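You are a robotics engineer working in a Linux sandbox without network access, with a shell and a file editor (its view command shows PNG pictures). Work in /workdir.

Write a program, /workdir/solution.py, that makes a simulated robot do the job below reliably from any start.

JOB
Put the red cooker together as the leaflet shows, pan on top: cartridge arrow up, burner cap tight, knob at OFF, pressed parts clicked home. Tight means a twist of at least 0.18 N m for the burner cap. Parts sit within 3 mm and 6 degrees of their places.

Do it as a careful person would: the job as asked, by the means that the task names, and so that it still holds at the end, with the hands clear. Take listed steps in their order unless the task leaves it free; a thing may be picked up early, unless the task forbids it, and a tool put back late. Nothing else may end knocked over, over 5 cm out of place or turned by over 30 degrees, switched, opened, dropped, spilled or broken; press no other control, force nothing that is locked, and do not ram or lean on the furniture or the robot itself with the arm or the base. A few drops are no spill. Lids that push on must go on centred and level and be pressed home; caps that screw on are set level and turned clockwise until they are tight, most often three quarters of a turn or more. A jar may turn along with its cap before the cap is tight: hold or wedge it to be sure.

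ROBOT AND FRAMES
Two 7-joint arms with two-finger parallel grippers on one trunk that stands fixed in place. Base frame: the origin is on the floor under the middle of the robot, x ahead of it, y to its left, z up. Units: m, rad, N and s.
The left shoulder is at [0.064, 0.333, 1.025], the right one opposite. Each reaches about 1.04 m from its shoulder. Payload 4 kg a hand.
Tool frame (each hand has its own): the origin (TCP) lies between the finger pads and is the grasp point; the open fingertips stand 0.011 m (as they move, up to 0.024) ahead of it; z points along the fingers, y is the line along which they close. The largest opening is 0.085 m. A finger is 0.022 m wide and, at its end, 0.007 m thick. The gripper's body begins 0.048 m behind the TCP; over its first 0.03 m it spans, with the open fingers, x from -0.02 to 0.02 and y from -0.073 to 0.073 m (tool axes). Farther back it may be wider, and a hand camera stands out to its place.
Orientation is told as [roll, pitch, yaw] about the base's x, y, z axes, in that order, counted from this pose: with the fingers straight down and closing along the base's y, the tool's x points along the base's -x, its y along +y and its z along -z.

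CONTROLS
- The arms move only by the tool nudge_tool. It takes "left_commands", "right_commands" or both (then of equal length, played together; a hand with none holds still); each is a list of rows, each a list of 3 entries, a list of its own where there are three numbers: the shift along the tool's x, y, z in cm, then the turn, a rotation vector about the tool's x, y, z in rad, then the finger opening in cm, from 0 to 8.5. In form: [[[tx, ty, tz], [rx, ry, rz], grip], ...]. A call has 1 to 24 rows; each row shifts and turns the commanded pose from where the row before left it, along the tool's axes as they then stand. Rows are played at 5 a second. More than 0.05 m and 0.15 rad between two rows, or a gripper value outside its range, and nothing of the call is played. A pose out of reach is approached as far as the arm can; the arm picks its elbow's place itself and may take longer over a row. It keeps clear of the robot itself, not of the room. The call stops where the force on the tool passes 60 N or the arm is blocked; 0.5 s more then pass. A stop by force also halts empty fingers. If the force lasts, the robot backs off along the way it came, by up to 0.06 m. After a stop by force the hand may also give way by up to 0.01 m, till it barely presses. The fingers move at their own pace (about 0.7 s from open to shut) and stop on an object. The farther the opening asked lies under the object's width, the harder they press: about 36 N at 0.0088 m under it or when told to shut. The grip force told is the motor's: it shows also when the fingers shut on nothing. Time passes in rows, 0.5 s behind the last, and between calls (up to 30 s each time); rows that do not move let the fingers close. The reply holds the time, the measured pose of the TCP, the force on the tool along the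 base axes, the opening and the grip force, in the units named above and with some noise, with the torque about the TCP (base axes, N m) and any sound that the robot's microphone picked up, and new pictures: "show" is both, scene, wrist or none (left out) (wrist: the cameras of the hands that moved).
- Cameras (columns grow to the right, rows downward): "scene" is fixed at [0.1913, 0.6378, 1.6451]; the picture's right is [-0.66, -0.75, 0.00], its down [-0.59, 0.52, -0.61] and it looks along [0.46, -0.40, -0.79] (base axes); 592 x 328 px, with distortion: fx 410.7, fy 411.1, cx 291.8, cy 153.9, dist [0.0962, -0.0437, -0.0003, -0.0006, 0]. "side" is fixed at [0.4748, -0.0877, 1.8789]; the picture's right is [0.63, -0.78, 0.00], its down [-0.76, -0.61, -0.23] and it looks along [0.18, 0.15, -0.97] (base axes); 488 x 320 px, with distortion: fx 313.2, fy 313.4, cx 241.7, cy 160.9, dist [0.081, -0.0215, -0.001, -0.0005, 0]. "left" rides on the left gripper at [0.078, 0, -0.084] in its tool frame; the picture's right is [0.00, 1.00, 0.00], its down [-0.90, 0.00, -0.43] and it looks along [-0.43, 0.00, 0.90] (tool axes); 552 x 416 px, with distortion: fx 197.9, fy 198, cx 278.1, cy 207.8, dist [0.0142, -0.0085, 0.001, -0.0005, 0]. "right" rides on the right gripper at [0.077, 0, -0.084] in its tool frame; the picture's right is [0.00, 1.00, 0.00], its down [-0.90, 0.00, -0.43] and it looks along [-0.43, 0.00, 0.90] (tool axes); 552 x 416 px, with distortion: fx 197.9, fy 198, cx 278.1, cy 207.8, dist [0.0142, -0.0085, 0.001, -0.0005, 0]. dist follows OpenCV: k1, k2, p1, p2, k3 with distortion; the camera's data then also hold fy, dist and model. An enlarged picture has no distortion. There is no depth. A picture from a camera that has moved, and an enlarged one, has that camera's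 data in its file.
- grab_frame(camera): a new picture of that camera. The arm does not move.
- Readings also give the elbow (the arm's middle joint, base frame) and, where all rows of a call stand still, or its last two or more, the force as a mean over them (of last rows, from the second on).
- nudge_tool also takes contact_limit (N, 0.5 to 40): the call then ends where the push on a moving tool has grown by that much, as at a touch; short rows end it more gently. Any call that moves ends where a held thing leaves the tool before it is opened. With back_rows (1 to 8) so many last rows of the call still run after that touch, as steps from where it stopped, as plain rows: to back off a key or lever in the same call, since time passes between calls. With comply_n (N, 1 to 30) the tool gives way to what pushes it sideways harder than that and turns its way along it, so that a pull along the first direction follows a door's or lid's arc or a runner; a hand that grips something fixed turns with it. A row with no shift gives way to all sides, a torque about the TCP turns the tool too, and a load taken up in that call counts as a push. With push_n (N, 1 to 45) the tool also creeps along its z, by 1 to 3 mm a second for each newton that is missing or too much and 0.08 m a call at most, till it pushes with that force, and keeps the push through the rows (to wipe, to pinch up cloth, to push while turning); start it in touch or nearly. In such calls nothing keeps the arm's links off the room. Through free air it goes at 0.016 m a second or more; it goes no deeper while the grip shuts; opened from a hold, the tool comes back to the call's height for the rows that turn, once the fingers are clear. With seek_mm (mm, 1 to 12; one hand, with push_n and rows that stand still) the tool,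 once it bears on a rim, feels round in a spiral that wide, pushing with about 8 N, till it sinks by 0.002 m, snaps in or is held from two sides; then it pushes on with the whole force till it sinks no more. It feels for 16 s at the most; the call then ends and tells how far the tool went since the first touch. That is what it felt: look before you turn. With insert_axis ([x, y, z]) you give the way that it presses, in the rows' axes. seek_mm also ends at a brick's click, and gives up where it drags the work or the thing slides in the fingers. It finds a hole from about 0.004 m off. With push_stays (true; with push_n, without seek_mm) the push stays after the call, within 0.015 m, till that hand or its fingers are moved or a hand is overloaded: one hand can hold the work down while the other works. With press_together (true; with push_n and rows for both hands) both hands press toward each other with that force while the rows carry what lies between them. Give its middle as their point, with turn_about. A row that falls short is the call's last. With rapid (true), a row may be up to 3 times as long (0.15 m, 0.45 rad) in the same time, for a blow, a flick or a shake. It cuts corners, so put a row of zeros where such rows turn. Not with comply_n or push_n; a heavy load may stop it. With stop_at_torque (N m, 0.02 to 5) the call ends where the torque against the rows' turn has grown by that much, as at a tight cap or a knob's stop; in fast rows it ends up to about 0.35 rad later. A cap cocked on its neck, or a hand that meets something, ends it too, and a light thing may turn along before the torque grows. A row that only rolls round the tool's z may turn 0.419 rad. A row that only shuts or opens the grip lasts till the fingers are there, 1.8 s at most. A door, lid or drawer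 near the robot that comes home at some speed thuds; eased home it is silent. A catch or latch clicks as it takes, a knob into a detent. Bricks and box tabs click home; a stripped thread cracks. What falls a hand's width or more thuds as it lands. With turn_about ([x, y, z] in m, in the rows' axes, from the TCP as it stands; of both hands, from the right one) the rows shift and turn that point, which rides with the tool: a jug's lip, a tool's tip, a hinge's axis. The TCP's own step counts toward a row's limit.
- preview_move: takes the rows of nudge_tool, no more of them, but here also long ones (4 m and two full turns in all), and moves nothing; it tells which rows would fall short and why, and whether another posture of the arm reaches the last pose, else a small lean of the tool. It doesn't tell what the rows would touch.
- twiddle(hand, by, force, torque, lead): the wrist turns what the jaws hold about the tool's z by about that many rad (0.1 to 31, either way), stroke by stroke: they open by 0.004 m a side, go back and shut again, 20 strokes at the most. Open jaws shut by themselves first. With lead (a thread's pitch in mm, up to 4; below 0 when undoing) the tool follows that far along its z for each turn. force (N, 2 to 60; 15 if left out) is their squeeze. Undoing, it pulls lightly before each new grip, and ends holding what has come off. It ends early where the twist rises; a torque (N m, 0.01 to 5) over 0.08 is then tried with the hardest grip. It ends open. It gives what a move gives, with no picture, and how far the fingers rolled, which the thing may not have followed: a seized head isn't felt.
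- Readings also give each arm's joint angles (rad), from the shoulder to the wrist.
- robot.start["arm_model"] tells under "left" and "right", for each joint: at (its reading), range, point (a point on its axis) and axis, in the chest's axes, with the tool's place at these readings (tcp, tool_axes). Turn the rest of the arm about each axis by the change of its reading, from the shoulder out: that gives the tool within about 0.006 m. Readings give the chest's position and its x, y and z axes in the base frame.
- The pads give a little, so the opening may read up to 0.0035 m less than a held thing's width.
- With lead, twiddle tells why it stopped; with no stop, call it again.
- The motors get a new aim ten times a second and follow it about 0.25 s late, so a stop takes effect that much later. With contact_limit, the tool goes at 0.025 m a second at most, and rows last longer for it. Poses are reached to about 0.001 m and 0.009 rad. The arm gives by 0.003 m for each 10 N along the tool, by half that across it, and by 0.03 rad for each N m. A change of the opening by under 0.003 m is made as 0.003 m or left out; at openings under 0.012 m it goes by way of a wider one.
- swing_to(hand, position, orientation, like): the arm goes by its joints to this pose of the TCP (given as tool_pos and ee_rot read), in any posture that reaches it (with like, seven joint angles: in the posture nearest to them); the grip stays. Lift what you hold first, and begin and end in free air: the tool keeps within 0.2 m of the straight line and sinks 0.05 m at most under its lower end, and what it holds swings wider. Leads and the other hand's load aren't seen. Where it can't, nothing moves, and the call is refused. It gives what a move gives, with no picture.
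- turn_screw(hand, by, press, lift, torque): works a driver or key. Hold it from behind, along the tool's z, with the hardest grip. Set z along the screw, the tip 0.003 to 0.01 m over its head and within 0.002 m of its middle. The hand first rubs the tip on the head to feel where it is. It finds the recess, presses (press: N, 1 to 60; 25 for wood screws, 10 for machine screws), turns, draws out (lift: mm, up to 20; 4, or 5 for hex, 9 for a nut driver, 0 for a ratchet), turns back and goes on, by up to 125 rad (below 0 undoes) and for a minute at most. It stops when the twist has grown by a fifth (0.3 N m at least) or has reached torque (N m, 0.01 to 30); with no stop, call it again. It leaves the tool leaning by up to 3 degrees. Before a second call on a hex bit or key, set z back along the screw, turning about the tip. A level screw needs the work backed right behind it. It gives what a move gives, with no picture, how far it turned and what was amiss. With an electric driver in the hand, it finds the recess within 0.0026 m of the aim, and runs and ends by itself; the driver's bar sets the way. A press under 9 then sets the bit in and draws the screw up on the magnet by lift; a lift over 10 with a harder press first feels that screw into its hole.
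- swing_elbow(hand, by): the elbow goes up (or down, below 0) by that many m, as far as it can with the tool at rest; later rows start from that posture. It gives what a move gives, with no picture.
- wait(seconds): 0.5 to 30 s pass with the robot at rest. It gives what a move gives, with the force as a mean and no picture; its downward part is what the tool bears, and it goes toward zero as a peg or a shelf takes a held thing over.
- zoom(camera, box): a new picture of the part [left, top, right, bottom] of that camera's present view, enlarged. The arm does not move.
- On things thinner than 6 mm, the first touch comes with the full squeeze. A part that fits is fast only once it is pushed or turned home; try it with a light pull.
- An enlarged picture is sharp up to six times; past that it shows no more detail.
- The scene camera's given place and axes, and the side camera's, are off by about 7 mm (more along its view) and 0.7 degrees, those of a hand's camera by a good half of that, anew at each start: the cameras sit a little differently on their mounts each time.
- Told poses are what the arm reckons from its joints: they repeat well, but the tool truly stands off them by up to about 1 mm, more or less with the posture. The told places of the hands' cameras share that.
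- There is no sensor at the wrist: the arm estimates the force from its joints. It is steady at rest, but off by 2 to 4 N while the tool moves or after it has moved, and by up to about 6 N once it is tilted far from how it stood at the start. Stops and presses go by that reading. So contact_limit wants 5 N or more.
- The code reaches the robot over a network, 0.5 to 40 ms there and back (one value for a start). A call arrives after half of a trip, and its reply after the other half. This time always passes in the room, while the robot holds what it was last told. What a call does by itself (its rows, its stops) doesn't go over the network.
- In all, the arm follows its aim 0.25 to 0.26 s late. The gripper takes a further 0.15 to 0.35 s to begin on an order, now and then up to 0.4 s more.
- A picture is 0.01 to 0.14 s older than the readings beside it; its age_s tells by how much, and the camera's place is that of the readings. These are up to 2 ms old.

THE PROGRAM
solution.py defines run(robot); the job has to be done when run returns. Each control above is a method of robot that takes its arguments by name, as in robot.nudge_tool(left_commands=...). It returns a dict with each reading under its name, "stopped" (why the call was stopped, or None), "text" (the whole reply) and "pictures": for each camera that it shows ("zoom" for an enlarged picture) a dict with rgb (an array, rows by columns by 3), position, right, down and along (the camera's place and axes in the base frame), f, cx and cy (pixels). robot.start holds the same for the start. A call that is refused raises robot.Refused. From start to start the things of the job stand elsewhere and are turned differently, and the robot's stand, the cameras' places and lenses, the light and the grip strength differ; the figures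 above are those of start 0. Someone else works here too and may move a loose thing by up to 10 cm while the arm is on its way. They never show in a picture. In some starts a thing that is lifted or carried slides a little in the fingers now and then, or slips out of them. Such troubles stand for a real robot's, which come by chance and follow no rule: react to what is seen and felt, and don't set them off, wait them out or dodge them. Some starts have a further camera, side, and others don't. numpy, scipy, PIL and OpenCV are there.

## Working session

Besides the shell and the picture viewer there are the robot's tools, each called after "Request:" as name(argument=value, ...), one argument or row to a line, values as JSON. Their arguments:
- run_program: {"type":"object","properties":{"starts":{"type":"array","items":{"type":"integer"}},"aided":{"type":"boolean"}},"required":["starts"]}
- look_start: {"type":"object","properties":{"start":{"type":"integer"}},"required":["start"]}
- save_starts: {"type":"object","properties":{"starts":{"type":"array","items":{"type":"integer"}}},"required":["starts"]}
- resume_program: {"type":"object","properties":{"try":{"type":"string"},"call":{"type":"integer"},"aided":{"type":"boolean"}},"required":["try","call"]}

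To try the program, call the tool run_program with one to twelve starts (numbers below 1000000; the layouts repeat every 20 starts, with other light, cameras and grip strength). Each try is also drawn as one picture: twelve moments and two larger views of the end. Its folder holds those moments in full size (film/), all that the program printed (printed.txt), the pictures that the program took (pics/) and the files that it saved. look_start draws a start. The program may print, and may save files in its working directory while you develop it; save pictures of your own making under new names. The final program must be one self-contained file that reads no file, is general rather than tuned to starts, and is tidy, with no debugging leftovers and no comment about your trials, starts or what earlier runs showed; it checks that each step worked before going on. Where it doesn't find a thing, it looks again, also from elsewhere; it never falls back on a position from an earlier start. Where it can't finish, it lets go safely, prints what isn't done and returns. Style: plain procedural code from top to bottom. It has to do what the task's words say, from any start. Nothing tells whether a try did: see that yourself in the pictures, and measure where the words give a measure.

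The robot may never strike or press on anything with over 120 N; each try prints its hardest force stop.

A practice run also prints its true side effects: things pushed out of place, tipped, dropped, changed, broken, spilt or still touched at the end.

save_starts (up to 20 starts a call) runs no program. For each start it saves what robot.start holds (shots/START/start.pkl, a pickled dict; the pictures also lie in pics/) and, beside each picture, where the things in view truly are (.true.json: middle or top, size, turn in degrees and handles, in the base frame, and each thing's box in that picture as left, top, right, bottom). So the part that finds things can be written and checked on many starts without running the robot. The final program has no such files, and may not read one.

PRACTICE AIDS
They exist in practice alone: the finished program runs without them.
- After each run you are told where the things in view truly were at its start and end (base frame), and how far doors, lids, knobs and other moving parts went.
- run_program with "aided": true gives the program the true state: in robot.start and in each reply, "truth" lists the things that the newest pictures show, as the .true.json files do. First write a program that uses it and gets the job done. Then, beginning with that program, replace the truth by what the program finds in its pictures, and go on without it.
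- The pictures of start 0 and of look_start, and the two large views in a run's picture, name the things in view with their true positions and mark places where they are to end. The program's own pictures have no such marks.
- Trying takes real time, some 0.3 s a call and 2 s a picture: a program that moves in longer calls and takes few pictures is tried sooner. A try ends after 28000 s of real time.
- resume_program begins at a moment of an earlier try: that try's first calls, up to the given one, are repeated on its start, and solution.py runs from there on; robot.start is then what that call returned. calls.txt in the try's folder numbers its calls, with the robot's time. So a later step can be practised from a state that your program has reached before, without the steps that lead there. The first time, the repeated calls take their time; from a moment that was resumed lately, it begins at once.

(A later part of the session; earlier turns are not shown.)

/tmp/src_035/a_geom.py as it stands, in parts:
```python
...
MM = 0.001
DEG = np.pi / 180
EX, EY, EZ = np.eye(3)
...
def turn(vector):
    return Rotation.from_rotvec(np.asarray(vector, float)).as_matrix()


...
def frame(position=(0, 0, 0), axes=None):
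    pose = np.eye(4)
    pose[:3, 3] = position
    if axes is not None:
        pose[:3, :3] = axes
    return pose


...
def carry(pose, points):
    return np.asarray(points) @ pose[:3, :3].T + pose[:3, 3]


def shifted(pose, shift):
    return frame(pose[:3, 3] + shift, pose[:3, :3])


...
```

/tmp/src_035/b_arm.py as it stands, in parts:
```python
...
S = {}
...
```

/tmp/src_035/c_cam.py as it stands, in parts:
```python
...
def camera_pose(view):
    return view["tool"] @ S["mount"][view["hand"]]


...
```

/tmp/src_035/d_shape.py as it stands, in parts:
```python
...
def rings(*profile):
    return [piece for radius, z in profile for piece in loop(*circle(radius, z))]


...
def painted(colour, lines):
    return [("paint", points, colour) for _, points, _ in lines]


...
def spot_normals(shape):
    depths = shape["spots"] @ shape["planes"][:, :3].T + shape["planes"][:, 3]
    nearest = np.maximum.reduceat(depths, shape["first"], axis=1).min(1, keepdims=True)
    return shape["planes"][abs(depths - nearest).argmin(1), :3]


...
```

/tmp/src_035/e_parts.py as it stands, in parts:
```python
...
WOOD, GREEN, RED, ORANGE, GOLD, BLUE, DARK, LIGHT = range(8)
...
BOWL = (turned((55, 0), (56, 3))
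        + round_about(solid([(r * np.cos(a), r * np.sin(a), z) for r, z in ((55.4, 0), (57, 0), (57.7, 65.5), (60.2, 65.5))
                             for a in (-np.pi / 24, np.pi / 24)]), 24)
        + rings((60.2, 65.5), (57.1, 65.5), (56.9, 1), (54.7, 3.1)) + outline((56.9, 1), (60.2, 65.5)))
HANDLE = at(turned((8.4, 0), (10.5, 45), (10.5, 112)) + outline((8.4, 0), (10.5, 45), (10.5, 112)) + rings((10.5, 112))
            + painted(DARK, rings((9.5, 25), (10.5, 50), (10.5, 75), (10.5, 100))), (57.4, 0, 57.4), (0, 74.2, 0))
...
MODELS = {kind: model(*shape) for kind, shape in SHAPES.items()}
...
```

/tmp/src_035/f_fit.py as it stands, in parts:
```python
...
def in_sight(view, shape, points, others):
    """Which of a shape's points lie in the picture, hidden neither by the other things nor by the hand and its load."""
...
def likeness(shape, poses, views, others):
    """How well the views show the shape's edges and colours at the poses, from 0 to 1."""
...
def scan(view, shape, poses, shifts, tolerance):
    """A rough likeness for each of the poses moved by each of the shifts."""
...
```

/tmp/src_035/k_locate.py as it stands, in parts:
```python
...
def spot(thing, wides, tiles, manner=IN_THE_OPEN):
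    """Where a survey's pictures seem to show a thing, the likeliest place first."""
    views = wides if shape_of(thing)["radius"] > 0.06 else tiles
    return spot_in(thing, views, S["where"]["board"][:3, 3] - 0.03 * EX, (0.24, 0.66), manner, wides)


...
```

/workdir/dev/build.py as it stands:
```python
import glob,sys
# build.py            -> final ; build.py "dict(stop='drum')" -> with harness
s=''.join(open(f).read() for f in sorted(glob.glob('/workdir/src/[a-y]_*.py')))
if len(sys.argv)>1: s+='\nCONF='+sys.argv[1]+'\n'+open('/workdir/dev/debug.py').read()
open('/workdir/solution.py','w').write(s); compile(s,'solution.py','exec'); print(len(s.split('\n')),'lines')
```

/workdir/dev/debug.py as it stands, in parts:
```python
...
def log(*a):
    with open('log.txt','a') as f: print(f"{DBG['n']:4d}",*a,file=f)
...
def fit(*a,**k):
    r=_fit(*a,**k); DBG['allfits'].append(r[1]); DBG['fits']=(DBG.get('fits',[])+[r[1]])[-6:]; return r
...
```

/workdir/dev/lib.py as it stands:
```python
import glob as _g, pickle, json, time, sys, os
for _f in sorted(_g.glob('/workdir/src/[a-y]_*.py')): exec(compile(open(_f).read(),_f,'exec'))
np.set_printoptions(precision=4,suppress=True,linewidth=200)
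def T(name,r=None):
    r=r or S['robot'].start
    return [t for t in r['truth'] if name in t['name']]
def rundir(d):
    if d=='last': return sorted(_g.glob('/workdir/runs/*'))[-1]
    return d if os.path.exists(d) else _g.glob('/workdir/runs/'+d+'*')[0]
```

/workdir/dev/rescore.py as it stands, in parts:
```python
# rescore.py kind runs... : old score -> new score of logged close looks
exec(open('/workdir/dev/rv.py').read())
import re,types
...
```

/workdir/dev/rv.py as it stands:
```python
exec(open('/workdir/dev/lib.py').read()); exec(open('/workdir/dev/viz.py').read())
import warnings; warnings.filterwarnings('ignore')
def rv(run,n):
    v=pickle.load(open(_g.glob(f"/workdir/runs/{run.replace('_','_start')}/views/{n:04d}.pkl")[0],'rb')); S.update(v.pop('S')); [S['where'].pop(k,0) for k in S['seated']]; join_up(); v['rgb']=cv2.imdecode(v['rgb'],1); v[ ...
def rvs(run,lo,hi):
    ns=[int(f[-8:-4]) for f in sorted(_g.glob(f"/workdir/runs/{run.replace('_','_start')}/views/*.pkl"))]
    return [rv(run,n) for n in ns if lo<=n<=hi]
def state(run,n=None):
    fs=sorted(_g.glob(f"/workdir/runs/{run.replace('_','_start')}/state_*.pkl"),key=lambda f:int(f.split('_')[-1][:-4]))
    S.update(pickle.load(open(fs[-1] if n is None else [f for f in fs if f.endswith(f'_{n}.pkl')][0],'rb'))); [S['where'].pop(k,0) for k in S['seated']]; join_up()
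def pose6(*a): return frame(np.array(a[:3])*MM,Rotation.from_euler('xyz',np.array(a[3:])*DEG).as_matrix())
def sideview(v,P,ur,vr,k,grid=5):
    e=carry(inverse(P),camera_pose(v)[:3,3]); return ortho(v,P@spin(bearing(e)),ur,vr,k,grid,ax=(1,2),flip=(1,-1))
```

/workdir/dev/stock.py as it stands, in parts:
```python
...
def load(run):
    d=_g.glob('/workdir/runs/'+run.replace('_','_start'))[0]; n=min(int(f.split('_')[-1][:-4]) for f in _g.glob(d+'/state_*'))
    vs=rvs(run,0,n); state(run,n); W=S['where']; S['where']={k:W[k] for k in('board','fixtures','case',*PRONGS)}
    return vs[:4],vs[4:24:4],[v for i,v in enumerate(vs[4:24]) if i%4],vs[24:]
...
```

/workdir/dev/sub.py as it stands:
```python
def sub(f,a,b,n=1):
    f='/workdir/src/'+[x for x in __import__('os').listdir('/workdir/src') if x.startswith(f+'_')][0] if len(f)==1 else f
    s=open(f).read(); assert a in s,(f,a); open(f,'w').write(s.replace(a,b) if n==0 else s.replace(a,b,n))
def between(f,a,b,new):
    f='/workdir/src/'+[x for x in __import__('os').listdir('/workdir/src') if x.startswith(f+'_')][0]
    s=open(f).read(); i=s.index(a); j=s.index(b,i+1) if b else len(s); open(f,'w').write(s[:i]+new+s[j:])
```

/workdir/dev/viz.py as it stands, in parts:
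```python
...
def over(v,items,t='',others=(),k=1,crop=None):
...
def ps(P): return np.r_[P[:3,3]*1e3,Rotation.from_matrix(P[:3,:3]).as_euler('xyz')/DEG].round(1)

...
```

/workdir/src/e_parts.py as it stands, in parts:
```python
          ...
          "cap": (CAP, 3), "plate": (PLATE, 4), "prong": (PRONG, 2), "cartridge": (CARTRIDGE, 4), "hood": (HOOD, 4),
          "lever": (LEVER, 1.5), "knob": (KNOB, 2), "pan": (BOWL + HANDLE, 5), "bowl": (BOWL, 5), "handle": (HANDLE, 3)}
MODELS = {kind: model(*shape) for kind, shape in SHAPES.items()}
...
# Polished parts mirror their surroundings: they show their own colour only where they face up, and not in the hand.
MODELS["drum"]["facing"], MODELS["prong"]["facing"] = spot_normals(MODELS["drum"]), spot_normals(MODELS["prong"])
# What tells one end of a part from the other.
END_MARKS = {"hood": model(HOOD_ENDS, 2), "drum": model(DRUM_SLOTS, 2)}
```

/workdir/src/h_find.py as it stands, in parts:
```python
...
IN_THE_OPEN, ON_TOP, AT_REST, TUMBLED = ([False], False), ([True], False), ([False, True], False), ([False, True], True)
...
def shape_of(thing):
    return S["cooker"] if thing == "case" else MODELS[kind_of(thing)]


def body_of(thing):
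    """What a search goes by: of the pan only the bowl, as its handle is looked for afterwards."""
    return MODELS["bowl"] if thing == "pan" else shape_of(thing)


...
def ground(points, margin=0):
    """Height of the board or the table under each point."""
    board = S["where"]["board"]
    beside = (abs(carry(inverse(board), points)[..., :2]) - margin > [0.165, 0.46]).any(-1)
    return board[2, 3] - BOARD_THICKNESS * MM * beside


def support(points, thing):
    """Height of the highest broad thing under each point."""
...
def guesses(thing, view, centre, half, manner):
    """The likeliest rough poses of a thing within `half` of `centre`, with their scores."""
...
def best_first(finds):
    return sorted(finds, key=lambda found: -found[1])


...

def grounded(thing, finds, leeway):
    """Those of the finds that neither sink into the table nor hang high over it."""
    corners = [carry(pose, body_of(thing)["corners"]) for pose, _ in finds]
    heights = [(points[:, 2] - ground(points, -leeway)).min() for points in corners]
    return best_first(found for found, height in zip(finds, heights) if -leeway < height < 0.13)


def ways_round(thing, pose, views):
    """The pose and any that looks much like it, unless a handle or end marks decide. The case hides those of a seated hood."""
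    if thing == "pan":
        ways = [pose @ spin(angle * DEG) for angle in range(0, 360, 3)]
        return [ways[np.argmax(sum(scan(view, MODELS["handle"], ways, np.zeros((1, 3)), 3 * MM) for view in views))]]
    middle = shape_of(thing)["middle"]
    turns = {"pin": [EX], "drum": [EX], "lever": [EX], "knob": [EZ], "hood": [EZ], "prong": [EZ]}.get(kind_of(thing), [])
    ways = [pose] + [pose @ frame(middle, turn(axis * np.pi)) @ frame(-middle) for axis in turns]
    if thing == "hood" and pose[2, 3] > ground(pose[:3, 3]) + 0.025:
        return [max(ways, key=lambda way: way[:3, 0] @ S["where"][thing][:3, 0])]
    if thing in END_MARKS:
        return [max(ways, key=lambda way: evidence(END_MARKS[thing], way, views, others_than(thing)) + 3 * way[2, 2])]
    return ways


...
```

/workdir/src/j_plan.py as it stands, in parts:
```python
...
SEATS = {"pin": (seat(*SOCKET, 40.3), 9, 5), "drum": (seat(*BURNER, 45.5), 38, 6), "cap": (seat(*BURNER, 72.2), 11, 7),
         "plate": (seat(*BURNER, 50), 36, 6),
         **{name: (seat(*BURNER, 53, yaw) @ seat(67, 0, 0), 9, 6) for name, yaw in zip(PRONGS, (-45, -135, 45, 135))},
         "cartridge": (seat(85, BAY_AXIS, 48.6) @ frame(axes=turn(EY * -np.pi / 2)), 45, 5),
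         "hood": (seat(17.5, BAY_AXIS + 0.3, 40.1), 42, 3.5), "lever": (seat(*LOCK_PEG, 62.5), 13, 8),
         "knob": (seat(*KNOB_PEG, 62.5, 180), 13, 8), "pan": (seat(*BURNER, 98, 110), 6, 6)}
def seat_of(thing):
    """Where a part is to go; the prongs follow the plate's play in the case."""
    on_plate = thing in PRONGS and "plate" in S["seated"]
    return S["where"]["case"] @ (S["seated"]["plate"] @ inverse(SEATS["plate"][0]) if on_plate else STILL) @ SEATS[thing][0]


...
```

Request:
resume_program(
  try="035_start345",
  call=507,
)

```text
start 345: the program ran to its end; ended at 1020 s after 44 calls; force stops 0; side effects: none; picture: runs/037_start345/film.png
truly, at the start (base frame, m): red cooker case middle [0.685, 0.073, 0.794], turned -90.0 degrees; burner drum middle [0.596, 0.484, 0.765], turned -37.0 degrees; square drip plate middle [0.747, 0.438, 0.759], turned -90.0 degrees; pan prong middle [0.816, 0.283, 0.777], turned -90.0 degrees; pan prong middle [0.771, 0.284, 0.777], turned -90.0 degrees; pan prong middle [0.726, 0.284, 0.777], turned -90.0 degrees; pan prong middle [0.681, 0.284, 0.777], turned -90.0 degrees; short orange cartridge middle [0.598, -0.184, 0.786], turned 180.0 degrees; cartridge hood middle [0.758, -0.167, 0.783], turned 90.0 degrees; little custard pan middle [0.653, -0.343, 0.801], turned 178.0 degrees; spark pin middle [0.613, 0.251, 0.758], turned -129.0 degrees; burner cap middle [0.598, 0.402, 0.76], turned -93.0 degrees; pointer knob middle [0.648, 0.297, 0.766], turned -176.0 degrees; lever grip middle [0.591, 0.326, 0.761], turned -151.0 degrees; cooker board middle [0.685, 0.078, 0.763], turned -90.0 degrees
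truly, at the end (base frame, m): red cooker case middle [0.685, 0.073, 0.794], turned -90.0 degrees; burner drum middle [0.686, 0.128, 0.811], turned -73.0 degrees; square drip plate middle [0.686, 0.128, 0.809], turned -90.0 degrees; pan prong middle [0.64, 0.175, 0.83], turned 135.0 degrees; pan prong middle [0.734, 0.175, 0.83], turned 44.0 degrees; pan prong middle [0.639, 0.081, 0.83], turned -136.0 degrees; pan prong middle [0.734, 0.08, 0.83], turned -46.0 degrees; short orange cartridge middle [0.703, -0.022, 0.8], turned 90.0 degrees; cartridge hood middle [0.703, -0.02, 0.823], turned -90.0 degrees; little custard pan middle [0.603, -0.439, 0.787], turned 113.0 degrees; spark pin middle [0.648, 0.128, 0.812], turned -132.0 degrees; burner cap middle [0.685, 0.128, 0.832], turned -113.0 degrees; pointer knob middle [0.607, -0.044, 0.828], turned -90.0 degrees; lever grip middle [0.605, 0.008, 0.826], turned -169.0 degrees
Not done: pan
[]
```

```bash
cd /workdir; grep -v "nudge_tool" runs/037_start345/log.txt | sed 's/  */ /g' | cut -c1-170 | tail -30; tail -48 runs/037_start345/calls.txt | awk '{printf "%s:%s ",$1,$4}'
```

```text
 543 spot case 685.5 73.5 750.7 -0.0 0.5 -0.3 [0.43, 0.37, 0.35] 0.6 23s
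 550 mount left case 684.3 72.9 751.3 0.0 -0.0 -0.3
 550 trueup left False 0.33 0.28 0.33
 550 ===== stock call 550 t=1013 real 1101
 551 END real 1106 cpu 28 mem 278
504:zoom 505:nudge_tool 506:nudge_tool 507:zoom 508:nudge_tool 509:nudge_tool 510:nudge_tool 511:nudge_tool 512:swing_to 513:swing_to 514:zoom 515:zoom 516:zoom 517:zoom 518:nudge_tool 519:zoom 520:zoom 521:zoom 522:zoom 523:nudge_tool 524:zoom 525:zoom 526:zoom 527:zoom 528:nudge_tool 529:nudge_tool 530:zoom 531:zoom 532:zoom 533:zoom 534:nudge_tool 535:zoom 536:zoom 537:zoom 538:zoom 539:nudge_tool 540:zoom 541:zoom 542:zoom 543:zoom 544:nudge_tool 545:zoom 546:nudge_tool 547:zoom 548:nudge_tool 549:nudge_tool 550:zoom 551:nudge_tool 
```

```bash
cd /workdir && python3 dev/build.py "dict(pre=('/workdir/shots/345/start.pkl','pin',2),stop='pin')"
```

```text
2087 lines
```

Request:
resume_program(
  try="035_start345",
  call=2,
)

```text
start 345: the program ran to its end; ended at 77 s after 51 calls; force stops 0; side effects: none; picture: runs/038_start345/film.png
truly, at the start (base frame, m): red cooker case middle [0.685, 0.073, 0.794], turned -90.0 degrees; burner drum middle [0.596, 0.484, 0.765], turned -37.0 degrees; square drip plate middle [0.747, 0.438, 0.759], turned -90.0 degrees; pan prong middle [0.816, 0.283, 0.777], turned -90.0 degrees; pan prong middle [0.771, 0.284, 0.777], turned -90.0 degrees; pan prong middle [0.726, 0.284, 0.777], turned -90.0 degrees; pan prong middle [0.681, 0.284, 0.777], turned -90.0 degrees; short orange cartridge middle [0.598, -0.184, 0.786], turned 180.0 degrees; cartridge hood middle [0.758, -0.167, 0.783], turned 90.0 degrees; little custard pan middle [0.653, -0.343, 0.801], turned 178.0 degrees; spark pin middle [0.613, 0.251, 0.758],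 turned -129.0 degrees; burner cap middle [0.598, 0.402, 0.76], turned -93.0 degrees; pointer knob middle [0.648, 0.297, 0.766], turned -176.0 degrees; lever grip middle [0.591, 0.326, 0.761], turned -151.0 degrees; cooker board middle [0.685, 0.078, 0.763], turned -90.0 degrees
truly, at the end (base frame, m): red cooker case middle [0.685, 0.073, 0.794], turned -90.0 degrees; burner drum middle [0.596, 0.484, 0.765], turned -37.0 degrees; square drip plate middle [0.747, 0.438, 0.759], turned -90.0 degrees; pan prong middle [0.816, 0.283, 0.777], turned -90.0 degrees; pan prong middle [0.771, 0.284, 0.777], turned -90.0 degrees; pan prong middle [0.726, 0.284, 0.777], turned -90.0 degrees; pan prong middle [0.681, 0.284, 0.777], turned -90.0 degrees; short orange cartridge middle [0.598, -0.184, 0.786], turned 180.0 degrees; cartridge hood middle [0.758, -0.167, 0.783], turned 90.0 degrees; little custard pan middle [0.653, -0.343, 0.801], turned 178.0 degrees; spark pin middle [0.613, 0.251, 0.758], turned -129.0 degrees; burner cap middle [0.598, 0.402, 0.76], turned -93.0 degrees; pointer knob middle [0.648, 0.297, 0.766], turned -176.0 degrees; lever grip middle [0.591, 0.326, 0.761], turned -151.0 degrees; cooker board middle [0.685, 0.078, 0.763], turned -90.0 degrees; cooker leaflet middle [1.007, 0.096, 0.873], turned -94.0 degrees
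[]
```

```bash
cd /workdir && python3 - <<'E'
exec(open('/workdir/dev/lib.py').read())
st=pickle.load(open(_g.glob('/workdir/runs/038_start345/state_*.pkl')[0],'rb'))
for t in list(SEATS)[:-1]: st['seated'][t]=SEATS[t][0]; st['where'].pop(t)
st['hand']='right'; st['grip']={'left':0.085,'right':0.0}
pickle.dump(st,open('/workdir/dev/state_507.pkl','wb'))
E
python3 dev/build.py "dict(state='/workdir/dev/state_507.pkl')"
```

```text
2087 lines
```

Request:
resume_program(
  try="035_start345",
  call=507,
)

```text
start 345: the program ran to its end; ended at 3324 s after 1171 calls; force stops 0; side effects: none; picture: runs/039_start345/film.png
truly, at the start (base frame, m): red cooker case middle [0.685, 0.073, 0.794], turned -90.0 degrees; burner drum middle [0.596, 0.484, 0.765], turned -37.0 degrees; square drip plate middle [0.747, 0.438, 0.759], turned -90.0 degrees; pan prong middle [0.816, 0.283, 0.777], turned -90.0 degrees; pan prong middle [0.771, 0.284, 0.777], turned -90.0 degrees; pan prong middle [0.726, 0.284, 0.777], turned -90.0 degrees; pan prong middle [0.681, 0.284, 0.777], turned -90.0 degrees; short orange cartridge middle [0.598, -0.184, 0.786], turned 180.0 degrees; cartridge hood middle [0.758, -0.167, 0.783], turned 90.0 degrees; little custard pan middle [0.653, -0.343, 0.801], turned 178.0 degrees; spark pin middle [0.613, 0.251, 0.758], turned -129.0 degrees; burner cap middle [0.598, 0.402, 0.76], turned -93.0 degrees; pointer knob middle [0.648, 0.297, 0.766], turned -176.0 degrees; lever grip middle [0.591, 0.326, 0.761], turned -151.0 degrees; cooker board middle [0.685, 0.078, 0.763], turned -90.0 degrees
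truly, at the end (base frame, m): red cooker case middle [0.685, 0.073, 0.794], turned -90.0 degrees; burner drum middle [0.686, 0.128, 0.811], turned -73.0 degrees; square drip plate middle [0.686, 0.128, 0.809], turned -90.0 degrees; pan prong middle [0.64, 0.175, 0.83], turned 135.0 degrees; pan prong middle [0.734, 0.175, 0.83], turned 44.0 degrees; pan prong middle [0.639, 0.081, 0.83], turned -136.0 degrees; pan prong middle [0.734, 0.08, 0.83], turned -46.0 degrees; cartridge hood middle [0.703, -0.02, 0.823], turned -90.0 degrees; little custard pan middle [0.603, -0.439, 0.787], turned 113.0 degrees; spark pin middle [0.648, 0.128, 0.812], turned -132.0 degrees; burner cap middle [0.685, 0.128, 0.832], turned -113.0 degrees; pointer knob middle [0.607, -0.044, 0.828], turned -90.0 degrees; lever grip middle [0.605, 0.008, 0.826], turned -169.0 degrees
Not done: pan
['pan FAILED']
```

```bash
cd /workdir && grep -v "nudge_tool" runs/039_start345/log.txt | sed 's/  */ /g; s/|case.*\( 0\.[0-9][0-9] [0-9]*s\)/\1/' | cut -c1-130 | head -70; grep -c . runs/039_start345/log.txt
```

```text
 512 best pan 623.7 -323.6 811.6 -90.4 44.8 -179.4  0.16 1s pic 1
 512 best pan 619.7 -412.9 833.4 124.8 36.1 -158.0  0.29 1s pic 2
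 516 spot pan 586.1 -230.6 779.9 21.0 27.0 115.3 [0.26, 0.21, 0.19] 0.34 2s
 520 best pan 563.6 -162.1 789.2 -35.0 0.8 59.6  0.14 1s pic 3
 520 best pan 585.6 -137.0 801.9 16.6 47.7 -153.0  0.18 1s pic 4
 520 spot pan False [] 0 0s
 520 spot pan 578.2 -204.6 821.0 100.3 22.9 113.9 [0.36, 0.28, 0.23] 0.39 2s
 524 best pan 579.6 -204.9 817.8 144.9 79.6 170.6  0.07 0s pic 5
 524 best pan 581.5 -208.0 821.9 101.0 -34.5 111.8  0.10 0s pic 6
 528 best pan 583.9 -134.0 818.1 90.1 25.8 -90.3  0.21 1s pic 7
 528 best pan 583.9 -134.0 818.2 90.1 25.8 -90.3  0.21 1s pic 8
 554 spot pan 524.8 53.0 813.3 -75.7 48.0 -157.0 [0.24, 0.23, 0.22] 0.24 3s
 554 spot pan 710.8 97.1 863.3 -87.6 48.9 -178.4 [0.33, 0.32, 0.32] 0.35 3s
 558 best pan 655.9 35.7 837.1 13.4 36.0 66.7  0.33 1s pic 9
 558 best pan 684.5 46.0 827.9 113.2 48.8 -160.5  0.24 1s pic 10
 562 best pan 700.8 85.1 849.4 72.8 62.5 -123.1  0.33 1s pic 11
 562 best pan 690.5 136.8 846.8 51.8 -61.7 124.1  0.27 1s pic 12
 566 best pan 710.3 115.8 852.6 -68.2 83.3 -65.3  0.21 1s pic 13
 566 best pan 710.3 115.8 852.4 -68.1 83.3 -65.2  0.21 1s pic 14
 570 best pan 703.3 62.3 849.9 101.9 68.5 -123.1  0.35 1s pic 15
 570 best pan 672.2 96.8 811.6 -73.9 -63.4 165.9  0.30 1s pic 16
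 570 spot pan 678.9 102.7 804.4 -18.8 65.0 155.1 [0.38, 0.33, 0.31] 0.46 9s
 574 best pan 659.1 109.6 860.5 -88.0 46.3 90.0  0.18 1s pic 17
 574 best pan 657.4 96.4 830.3 -116.5 38.2 73.0  0.33 1s pic 18
 578 best pan 698.3 120.3 861.1 88.3 40.2 88.8  0.36 1s pic 19
 578 best pan 698.5 117.7 857.3 88.3 41.3 88.8  0.32 1s pic 20
 582 best pan 637.2 149.9 819.0 -10.6 29.2 -23.6  0.17 1s pic 21
 582 best pan 637.1 150.0 819.1 -10.9 29.3 -23.8  0.17 1s pic 22
 586 best pan 706.7 99.6 814.9 -97.2 29.9 176.5  0.41 1s pic 23
 586 best pan 666.7 98.9 823.2 -99.4 48.0 173.3  0.45 1s pic 24
 586 PLAN pan ('right', 'rest 691.9 -254.0 752.0 0.0 0.0 30.0', 'cost 9.0', 'tilt 15', 'w 5/21/21', 'lean 81') 3s
 591 took pan False w 21.2 t=1102
 597 best pan 646.3 65.9 881.1 -137.0 85.2 42.9  0.21 1s pic 25
 597 best pan 647.0 63.6 882.5 -139.7 84.9 40.4  0.21 1s pic 26
 601 spot pan 542.0 138.4 804.1 89.3 50.6 89.2 [0.24, 0.23, 0.17] 0.4 2s
 607 best pan 597.4 148.0 822.6 -12.5 15.4 -30.4  0.22 1s pic 27
 607 best pan 603.0 148.8 795.4 -9.2 47.9 -55.2  0.36 1s pic 28
 607 spot pan 673.2 118.2 861.5 -93.4 45.6 87.9 [0.39, 0.37, 0.3] 0.53 2s
 611 best pan 631.4 167.6 836.4 81.1 34.5 39.8  0.37 1s pic 29
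 611 best pan 630.3 168.1 836.2 82.2 35.7 40.8  0.38 1s pic 30
 615 best pan 682.8 145.7 859.0 -79.0 41.9 7.3  0.20 1s pic 31
 615 best pan 670.1 131.4 817.0 -115.0 75.8 -26.6  0.36 1s pic 32
 619 best pan 656.3 115.9 846.0 -82.4 81.6 -172.6  0.42 1s pic 33
 619 best pan 657.6 115.8 845.5 -84.1 78.7 -174.3  0.42 1s pic 34
 619 PLAN pan ('right', 'seat', 'cost 3.4', 'tilt 15', 'w 5/21/21', 'lean 75') 0s
 623 took pan False w 20.9 t=1181
 629 best pan 654.6 52.3 849.3 94.1 75.3 -179.4  0.38 1s pic 35
 629 best pan 654.8 53.2 848.5 -95.9 80.1 -8.0  0.41 1s pic 36
 635 spot pan 548.7 -43.0 788.4 38.8 22.4 78.3 [0.31, 0.3, 0.29] 0.32 2s
 639 best pan 600.6 27.9 806.9 75.2 24.7 -96.8  0.29 1s pic 37
 639 best pan 600.2 30.4 805.4 75.3 23.4 -96.4  0.30 1s pic 38
 643 best pan 849.6 -17.6 808.1 -87.3 48.7 91.8  0.19 1s pic 39
 643 best pan 849.3 -18.4 813.5 -87.0 46.1 91.9  0.21 1s pic 40
 647 best pan 691.4 123.6 843.3 94.1 42.7 96.4  0.19 1s pic 41
 647 best pan 718.5 118.0 815.0 -111.1 84.4 -115.9  0.19 1s pic 42
 647 spot pan 659.6 59.1 806.3 -1.8 -1.6 115.8 [0.28, 0.27, 0.27] 0.31 2s
 651 best pan 700.5 108.9 889.1 103.4 71.8 -80.6  0.44 1s pic 43
 651 best pan 700.2 108.8 888.7 -97.3 55.6 80.7  0.36 1s pic 44
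 651 spot pan 722.6 102.5 775.3 9.6 23.1 60.2 [0.4, 0.34, 0.33] 0.4 3s
 655 best pan 717.3 165.4 859.7 -80.8 35.2 -98.2  0.27 1s pic 45
 655 best pan 710.2 163.6 862.0 -84.1 36.2 -95.1  0.35 1s pic 46
 659 best pan 697.9 107.8 863.4 87.4 36.4 88.5  0.48 1s pic 47
 659 best pan 697.9 107.9 861.8 87.4 36.7 88.4  0.49 1s pic 48
 659 PLAN pan ('left', 'rest 680.1 407.5 811.7 90.0 0.0 -135.0', 'cost 11.2', 'tilt 90', 'w 66/82/82', 'lean 22') 2s
 662 took pan False w 82.1 t=1281
 667 best pan 699.8 125.1 868.9 -85.1 49.1 -84.2  0.20 1s pic 49
 667 best pan 737.4 175.3 847.0 -12.9 -47.2 -166.8  0.30 1s pic 50
 671 spot pan 810.7 149.8 801.9 -34.0 76.3 -178.9 [0.24, 0.24, 0.23] 0.29 2s
 671 spot pan 677.1 217.9 855.2 -93.7 63.2 178.9 [0.33, 0.33, 0.31] 0.45 1s
 677 best pan 643.4 176.9 848.0 -88.7 32.0 -136.8  0.40 1s pic 51
447
```

```bash
cd /workdir && python3 - <<'E'
exec(open('/workdir/dev/rv.py').read())
vs=rvs('039_345',508,531)
print([(v['call'],(camera_pose(v)[:3,3]*1e3).round().tolist()) for v in vs])
ims=[cv2.resize(v['rgb'][...,::-1],(400,300)) for v in vs[:12]]
for im,v in zip(ims,vs): cv2.putText(im,str(v['call']),(5,18),0,0.6,(0,255,255),2)
ims+=[ims[0]*0]*(-len(ims)%4)
cv2.imwrite('/tmp/o.png',np.vstack([np.hstack(ims[i:i+4]) for i in range(0,len(ims),4)]))
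E
cat dev/viz.py | grep -n "^def " 
```

```text
[(510, [651.0, -463.0, 1054.0]), (512, [654.0, -224.0, 1055.0]), (514, [715.0, -238.0, 1012.0]), (516, [747.0, -504.0, 974.0]), (518, [674.0, -219.0, 1050.0]), (520, [482.0, -317.0, 1012.0]), (522, [604.0, -262.0, 1047.0]), (524, [602.0, -23.0, 1046.0]), (526, [637.0, -63.0, 1048.0]), (528, [517.0, -268.0, 1049.0]), (530, [790.0, -378.0, 1168.0]), (531, [790.0, -378.0, 1168.0])]
1:def ortho(v,P,ur,vr,k,grid=10,ax=(1,0),flip=(-1,-1),level=0):
12:def sheet(ims,cols,name='a',k=1):
20:def raw(v,t='',rot=False):
23:def tri(obs,P=None):
30:def picks(views,cols,pts,P,rot=True,k=1):
37:def over(v,items,t='',others=(),k=1,crop=None):
49:def ps(P): return np.r_[P[:3,3]*1e3,Rotation.from_matrix(P[:3,:3]).as_euler('xyz')/DEG].round(1)
51:def rays(view, pixels):
54:def on_level(view, pixels, height):
```

View /tmp/o.png

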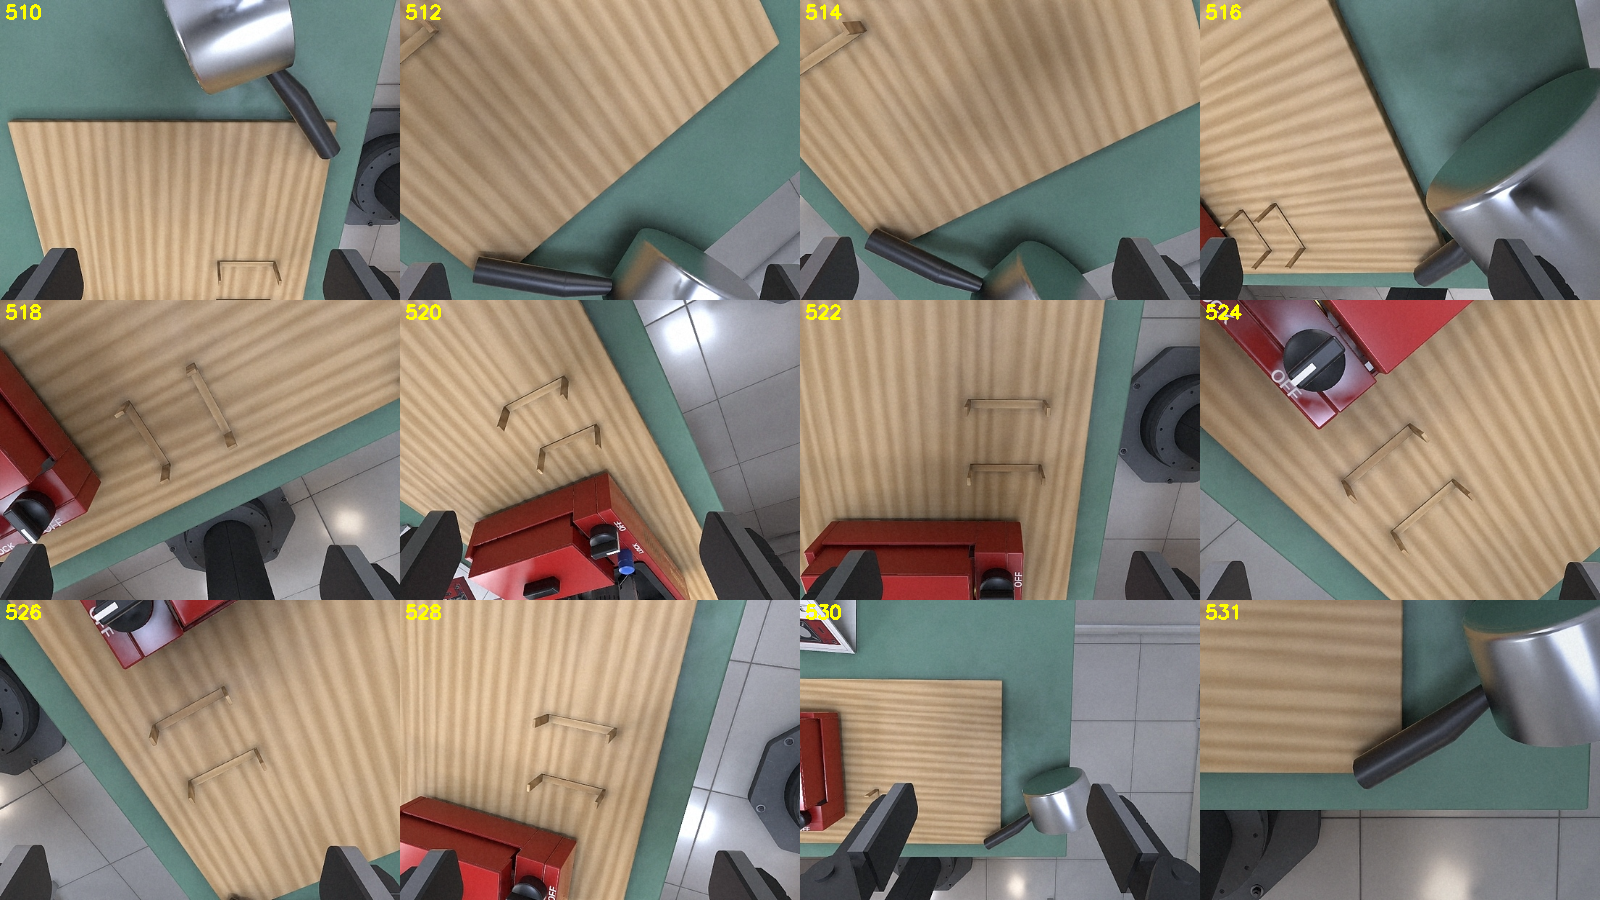

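```bash
cd /workdir && sed -n 37,48p dev/viz.py | cut -c1-200; cat > /tmp/p.py <<'E'
exec(open('/workdir/dev/rv.py').read())
vs={v['call']:v for v in rvs('039_345',508,554)}; S['where'].pop('pan',0); m=shape_of('pan')['middle']
best=[]
for yaw in range(180,230,5):
  for s in (1,-1):
    for roll in (105,115):
      R=turn(EZ*yaw*DEG)@turn(EY*87*DEG)@turn(EZ*(np.pi+s*roll*DEG)); P=frame(np.array([.603,-.439,.787])-R@m,R)
      best.append(fit(shape_of('pan'),P,[vs[k] for k in (510,516,531,530)],(6,6,6,10,10,10),(),(12,8,4,2,1.5)))
P,sc=best_first(best)[0]; print(ps(P),sc,[round(likeness(MODELS[k],[P],[vs[n]],()),2) for k in('pan','bowl','handle') for n in (510,530)])
pickle.dump(P,open('/tmp/P.pkl','wb'))
cv2.imwrite('/tmp/o.png',np.hstack([over(vs[k],[(shape_of('pan'),P)],k) for k in (510,516,530)]))
for g,s in guesses('pan',vs[530],S['where']['board'][:3,3]-0.03*EX,(0.24,0.66),IN_THE_OPEN)[:5]: print(ps(g),round(s,2))
print(scan(vs[530],MODELS['bowl'],[P],np.zeros((1,3)),5*MM), in_sight(vs[530],MODELS['bowl'],np.array([[*carry(P,MODELS['bowl']['middle'])[:2],.752]]),()))
E
python3 /tmp/p.py
```

```text
def over(v,items,t='',others=(),k=1,crop=None):
    im=v['rgb'][:,:,::-1].copy()
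    if k!=1: im=cv2.resize(im,None,fx=k,fy=k,interpolation=cv2.INTER_CUBIC)
    allp=[]
    for sh,P in items:
        sh=MODELS[sh] if isinstance(sh,str) else sh
        pts,n=facing_edges(v,sh,P); px=project(v,pts[in_sight(v,sh,pts,others)]); allp.append(px)
        for p in (px+0.5)*k-0.5: cv2.circle(im,tuple(int(round(c*8)) for c in p),7,(0,255,0),-1,cv2.LINE_AA,3)
    if crop and len(np.vstack(allp)):
        a=np.vstack(allp)*k; c=(a.min(0)+a.max(0))/2; r=max((a.max(0)-a.min(0)).max()*0.62,30)
        im=cv2.warpAffine(im,np.array([[crop/2/r,0,crop/2-c[0]*crop/2/r],[0,crop/2/r,crop/2-c[1]*crop/2/r]]),(crop,crop),flags=cv2.INTER_AREA)
    cv2.putText(im,str(t),(3,14),0,0.45,(0,255,255),1); return im
[ 668.7 -469.6  796.7  -87.    13.4  112.9] 0.5771575102952703 [0.57, 0.57, 0.42, 0.5, 0.62, 0.66]
[ 581.1 -245.9  808.5  -86.5   30.   -28.3] 0.49
[ 641.8 -112.3  808.5   86.5  -30.   -28.3] 0.49
[ 671.  -142.1  808.5  -78.6  -74.7   63.9] 0.48
[ 612.9 -186.   808.5   86.9  -15.   -14.2] 0.47
[ 683.6 -156.7  808.5  -85.8  -44.9   42. ] 0.47
[[0.5224]] [ True]
```

View /tmp/o.png

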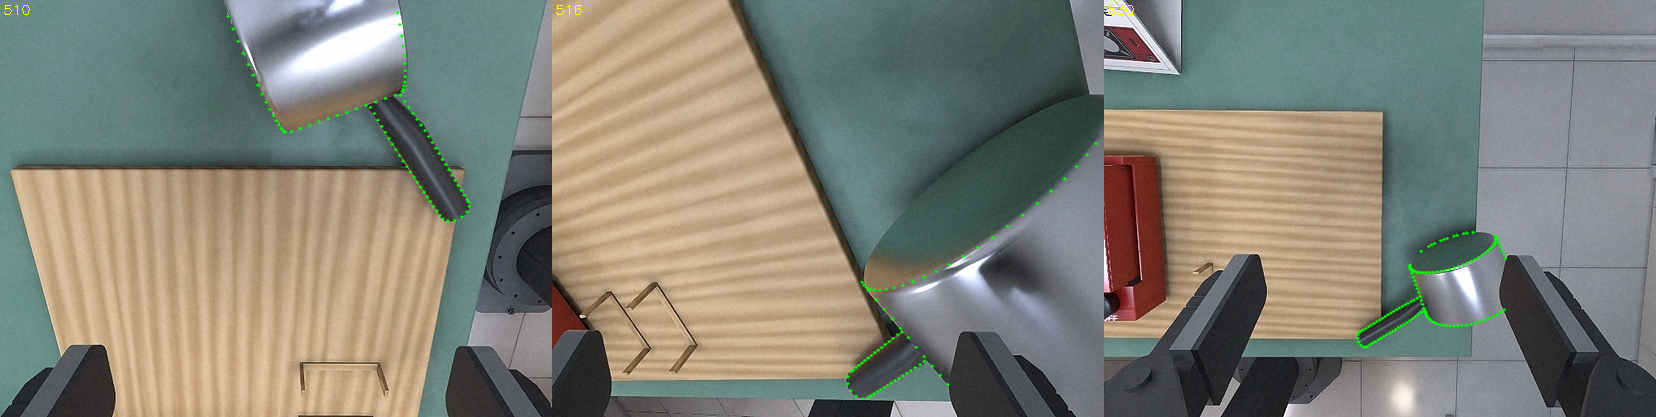

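```bash
cd /workdir && python3 - <<'E'
exec(open('dev/sub.py').read())
sub('e','''"pan": (BOWL + HANDLE, 5), "bowl": (BOWL, 5), "handle": (HANDLE, 3)}''','''"pan": (BOWL + HANDLE, 5), "handle": (HANDLE, 3),
          "bowl": (BOWL + painted(LIGHT, rings((57.9, 18), (59.4, 48))), 5)}''')
sub('e','''MODELS["drum"]["facing"], MODELS["prong"]["facing"] = spot_normals(MODELS["drum"]), spot_normals(MODELS["prong"])
''','''MODELS.update({kind: {**MODELS[kind], "facing": spot_normals(MODELS[kind])} for kind in ("drum", "prong", "bowl")})
''')
between('h','def grounded(','def ways_round','''def is_plausible(thing, pose, leeway):
    """Whether a thing at a pose neither sinks into the table nor hangs high over it, nor the pan into the cooker."""
    points = carry(pose, body_of(thing)["corners"])
    sunk = thing == "pan" and np.mean(points[:, 2] < support(points, thing) - leeway) > 0.05
    return not sunk and -leeway < (points[:, 2] - ground(points, -leeway)).min() < 0.13


def grounded(thing, finds, leeway):
    return best_first(found for found in finds if is_plausible(thing, found[0], leeway))


''')
E
cat > /tmp/p2.py <<'E'
exec(open('/workdir/dev/rv.py').read())
vs={v['call']:v for v in rvs('039_345',508,554)}; S['where'].pop('pan',0); P=pickle.load(open('/tmp/P.pkl','rb'))
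print(MODELS['bowl']['facing'][::9].round(1).tolist(), is_plausible('pan',P,.005), scan(vs[530],MODELS['bowl'],[P],np.zeros((1,3)),5*MM))
for g,s in guesses('pan',vs[530],S['where']['board'][:3,3]-0.03*EX,(0.24,0.66),IN_THE_OPEN)[:3]: print(ps(g),round(s,2))
ks=[k for k in vs if k>=530]; wides=[vs[k] for k in ks[::4]]
for manner in (IN_THE_OPEN,ON_TOP,TUMBLED):
    t=time.time(); print([(ps(p).round().tolist(),round(s,2)) for p,s in spot('pan',wides,[],manner)],round(time.time()-t))
import re
n=0
for l in open('/workdir/runs/039_start345/log.txt'):
    m=re.match(r'\s*(\d+) best pan (.*?) \|case (.*) (\S+) \d+s',l)
    if m and float(m[4])>0.4:
        n+=1
        if is_plausible('pan',pose6(*map(float,m[2].split())),.005): print('kept',l[:60],m[4])
print(n,'phantoms')
print([is_plausible('pan',shifted(seat_of('pan'),EZ*z*MM),.005) for z in (0,-3,-6,-10)])
E
python3 /tmp/p2.py
```

```text
[[1.0, -0.0, -0.0], [0.0, 1.0, -0.0], [-1.0, -0.0, -0.0], [-0.0, -1.0, -0.0], [1.0, -0.0, -0.0], [0.0, 1.0, -0.0], [-1.0, -0.0, -0.0], [-0.0, -1.0, -0.0], [1.0, -0.0, -0.0]] True [[0.6097]]
[ 671.  -468.1  796.5   78.6  -74.7  -63.9] 0.52
[ 607.8 -485.1  796.5  -78.6   74.7  -63.9] 0.52
[ 504.1 -511.3  796.5   86.5   30.    28.3] 0.48
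[([505.0, -508.0, 788.0, -18.0, 80.0, -82.0], 0.59), ([672.0, -466.0, 801.0, -90.0, 14.0, 115.0], 0.55), ([608.0, -492.0, 807.0, 98.0, -54.0, 106.0], 0.25), ([620.0, -472.0, 801.0, -114.0, -70.0, 40.0], 0.15)] 4
[([790.0, 172.0, 862.0, 96.0, -65.0, -96.0], 0.36), ([714.0, 102.0, 848.0, 1.0, 1.0, 136.0], 0.3)] 4
[] 11
kept  651 best pan 700.5 108.9 889.1 103.4 71.8 -80.6 |case 15.6  0.44
kept  790 best pan 707.6 128.2 901.3 -95.0 71.0 87.9 |case 21.2 5 0.45
kept  790 best pan 677.0 180.2 853.1 39.5 -63.8 -42.8 |case -9.6  0.42
kept  834 best pan 719.8 -27.2 900.8 -42.7 78.6 44.7 |case 33.9 - 0.42
kept 1104 best pan 680.1 80.6 872.8 -53.2 79.7 126.2 |case -5.7 8 0.48
28 phantoms
[np.True_, np.True_, np.True_, False]
```

```bash
cd /workdir; ls; wc -l src/*; cat /tmp/p2.py
```

```text
dev
pics
runs
shots
solution.py
src
st
start0
v
   79 src/a_geom.py
  136 src/b_arm.py
   56 src/c_cam.py
  137 src/d_shape.py
  111 src/e_parts.py
  272 src/f_fit.py
   55 src/g_cal.py
  198 src/h_find.py
  115 src/i_travel.py
  287 src/j_plan.py
  164 src/k_locate.py
  260 src/l_handle.py
   84 src/y_run.py
 1954 total
exec(open('/workdir/dev/rv.py').read())
vs={v['call']:v for v in rvs('039_345',508,554)}; S['where'].pop('pan',0); P=pickle.load(open('/tmp/P.pkl','rb'))
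print(MODELS['bowl']['facing'][::9].round(1).tolist(), is_plausible('pan',P,.005), scan(vs[530],MODELS['bowl'],[P],np.zeros((1,3)),5*MM))
for g,s in guesses('pan',vs[530],S['where']['board'][:3,3]-0.03*EX,(0.24,0.66),IN_THE_OPEN)[:3]: print(ps(g),round(s,2))
ks=[k for k in vs if k>=530]; wides=[vs[k] for k in ks[::4]]
for manner in (IN_THE_OPEN,ON_TOP,TUMBLED):
    t=time.time(); print([(ps(p).round().tolist(),round(s,2)) for p,s in spot('pan',wides,[],manner)],round(time.time()-t))
import re
n=0
for l in open('/workdir/runs/039_start345/log.txt'):
    m=re.match(r'\s*(\d+) best pan (.*?) \|case (.*) (\S+) \d+s',l)
    if m and float(m[4])>0.4:
        n+=1
        if is_plausible('pan',pose6(*map(float,m[2].split())),.005): print('kept',l[:60],m[4])
print(n,'phantoms')
print([is_plausible('pan',shifted(seat_of('pan'),EZ*z*MM),.005) for z in (0,-3,-6,-10)])
```

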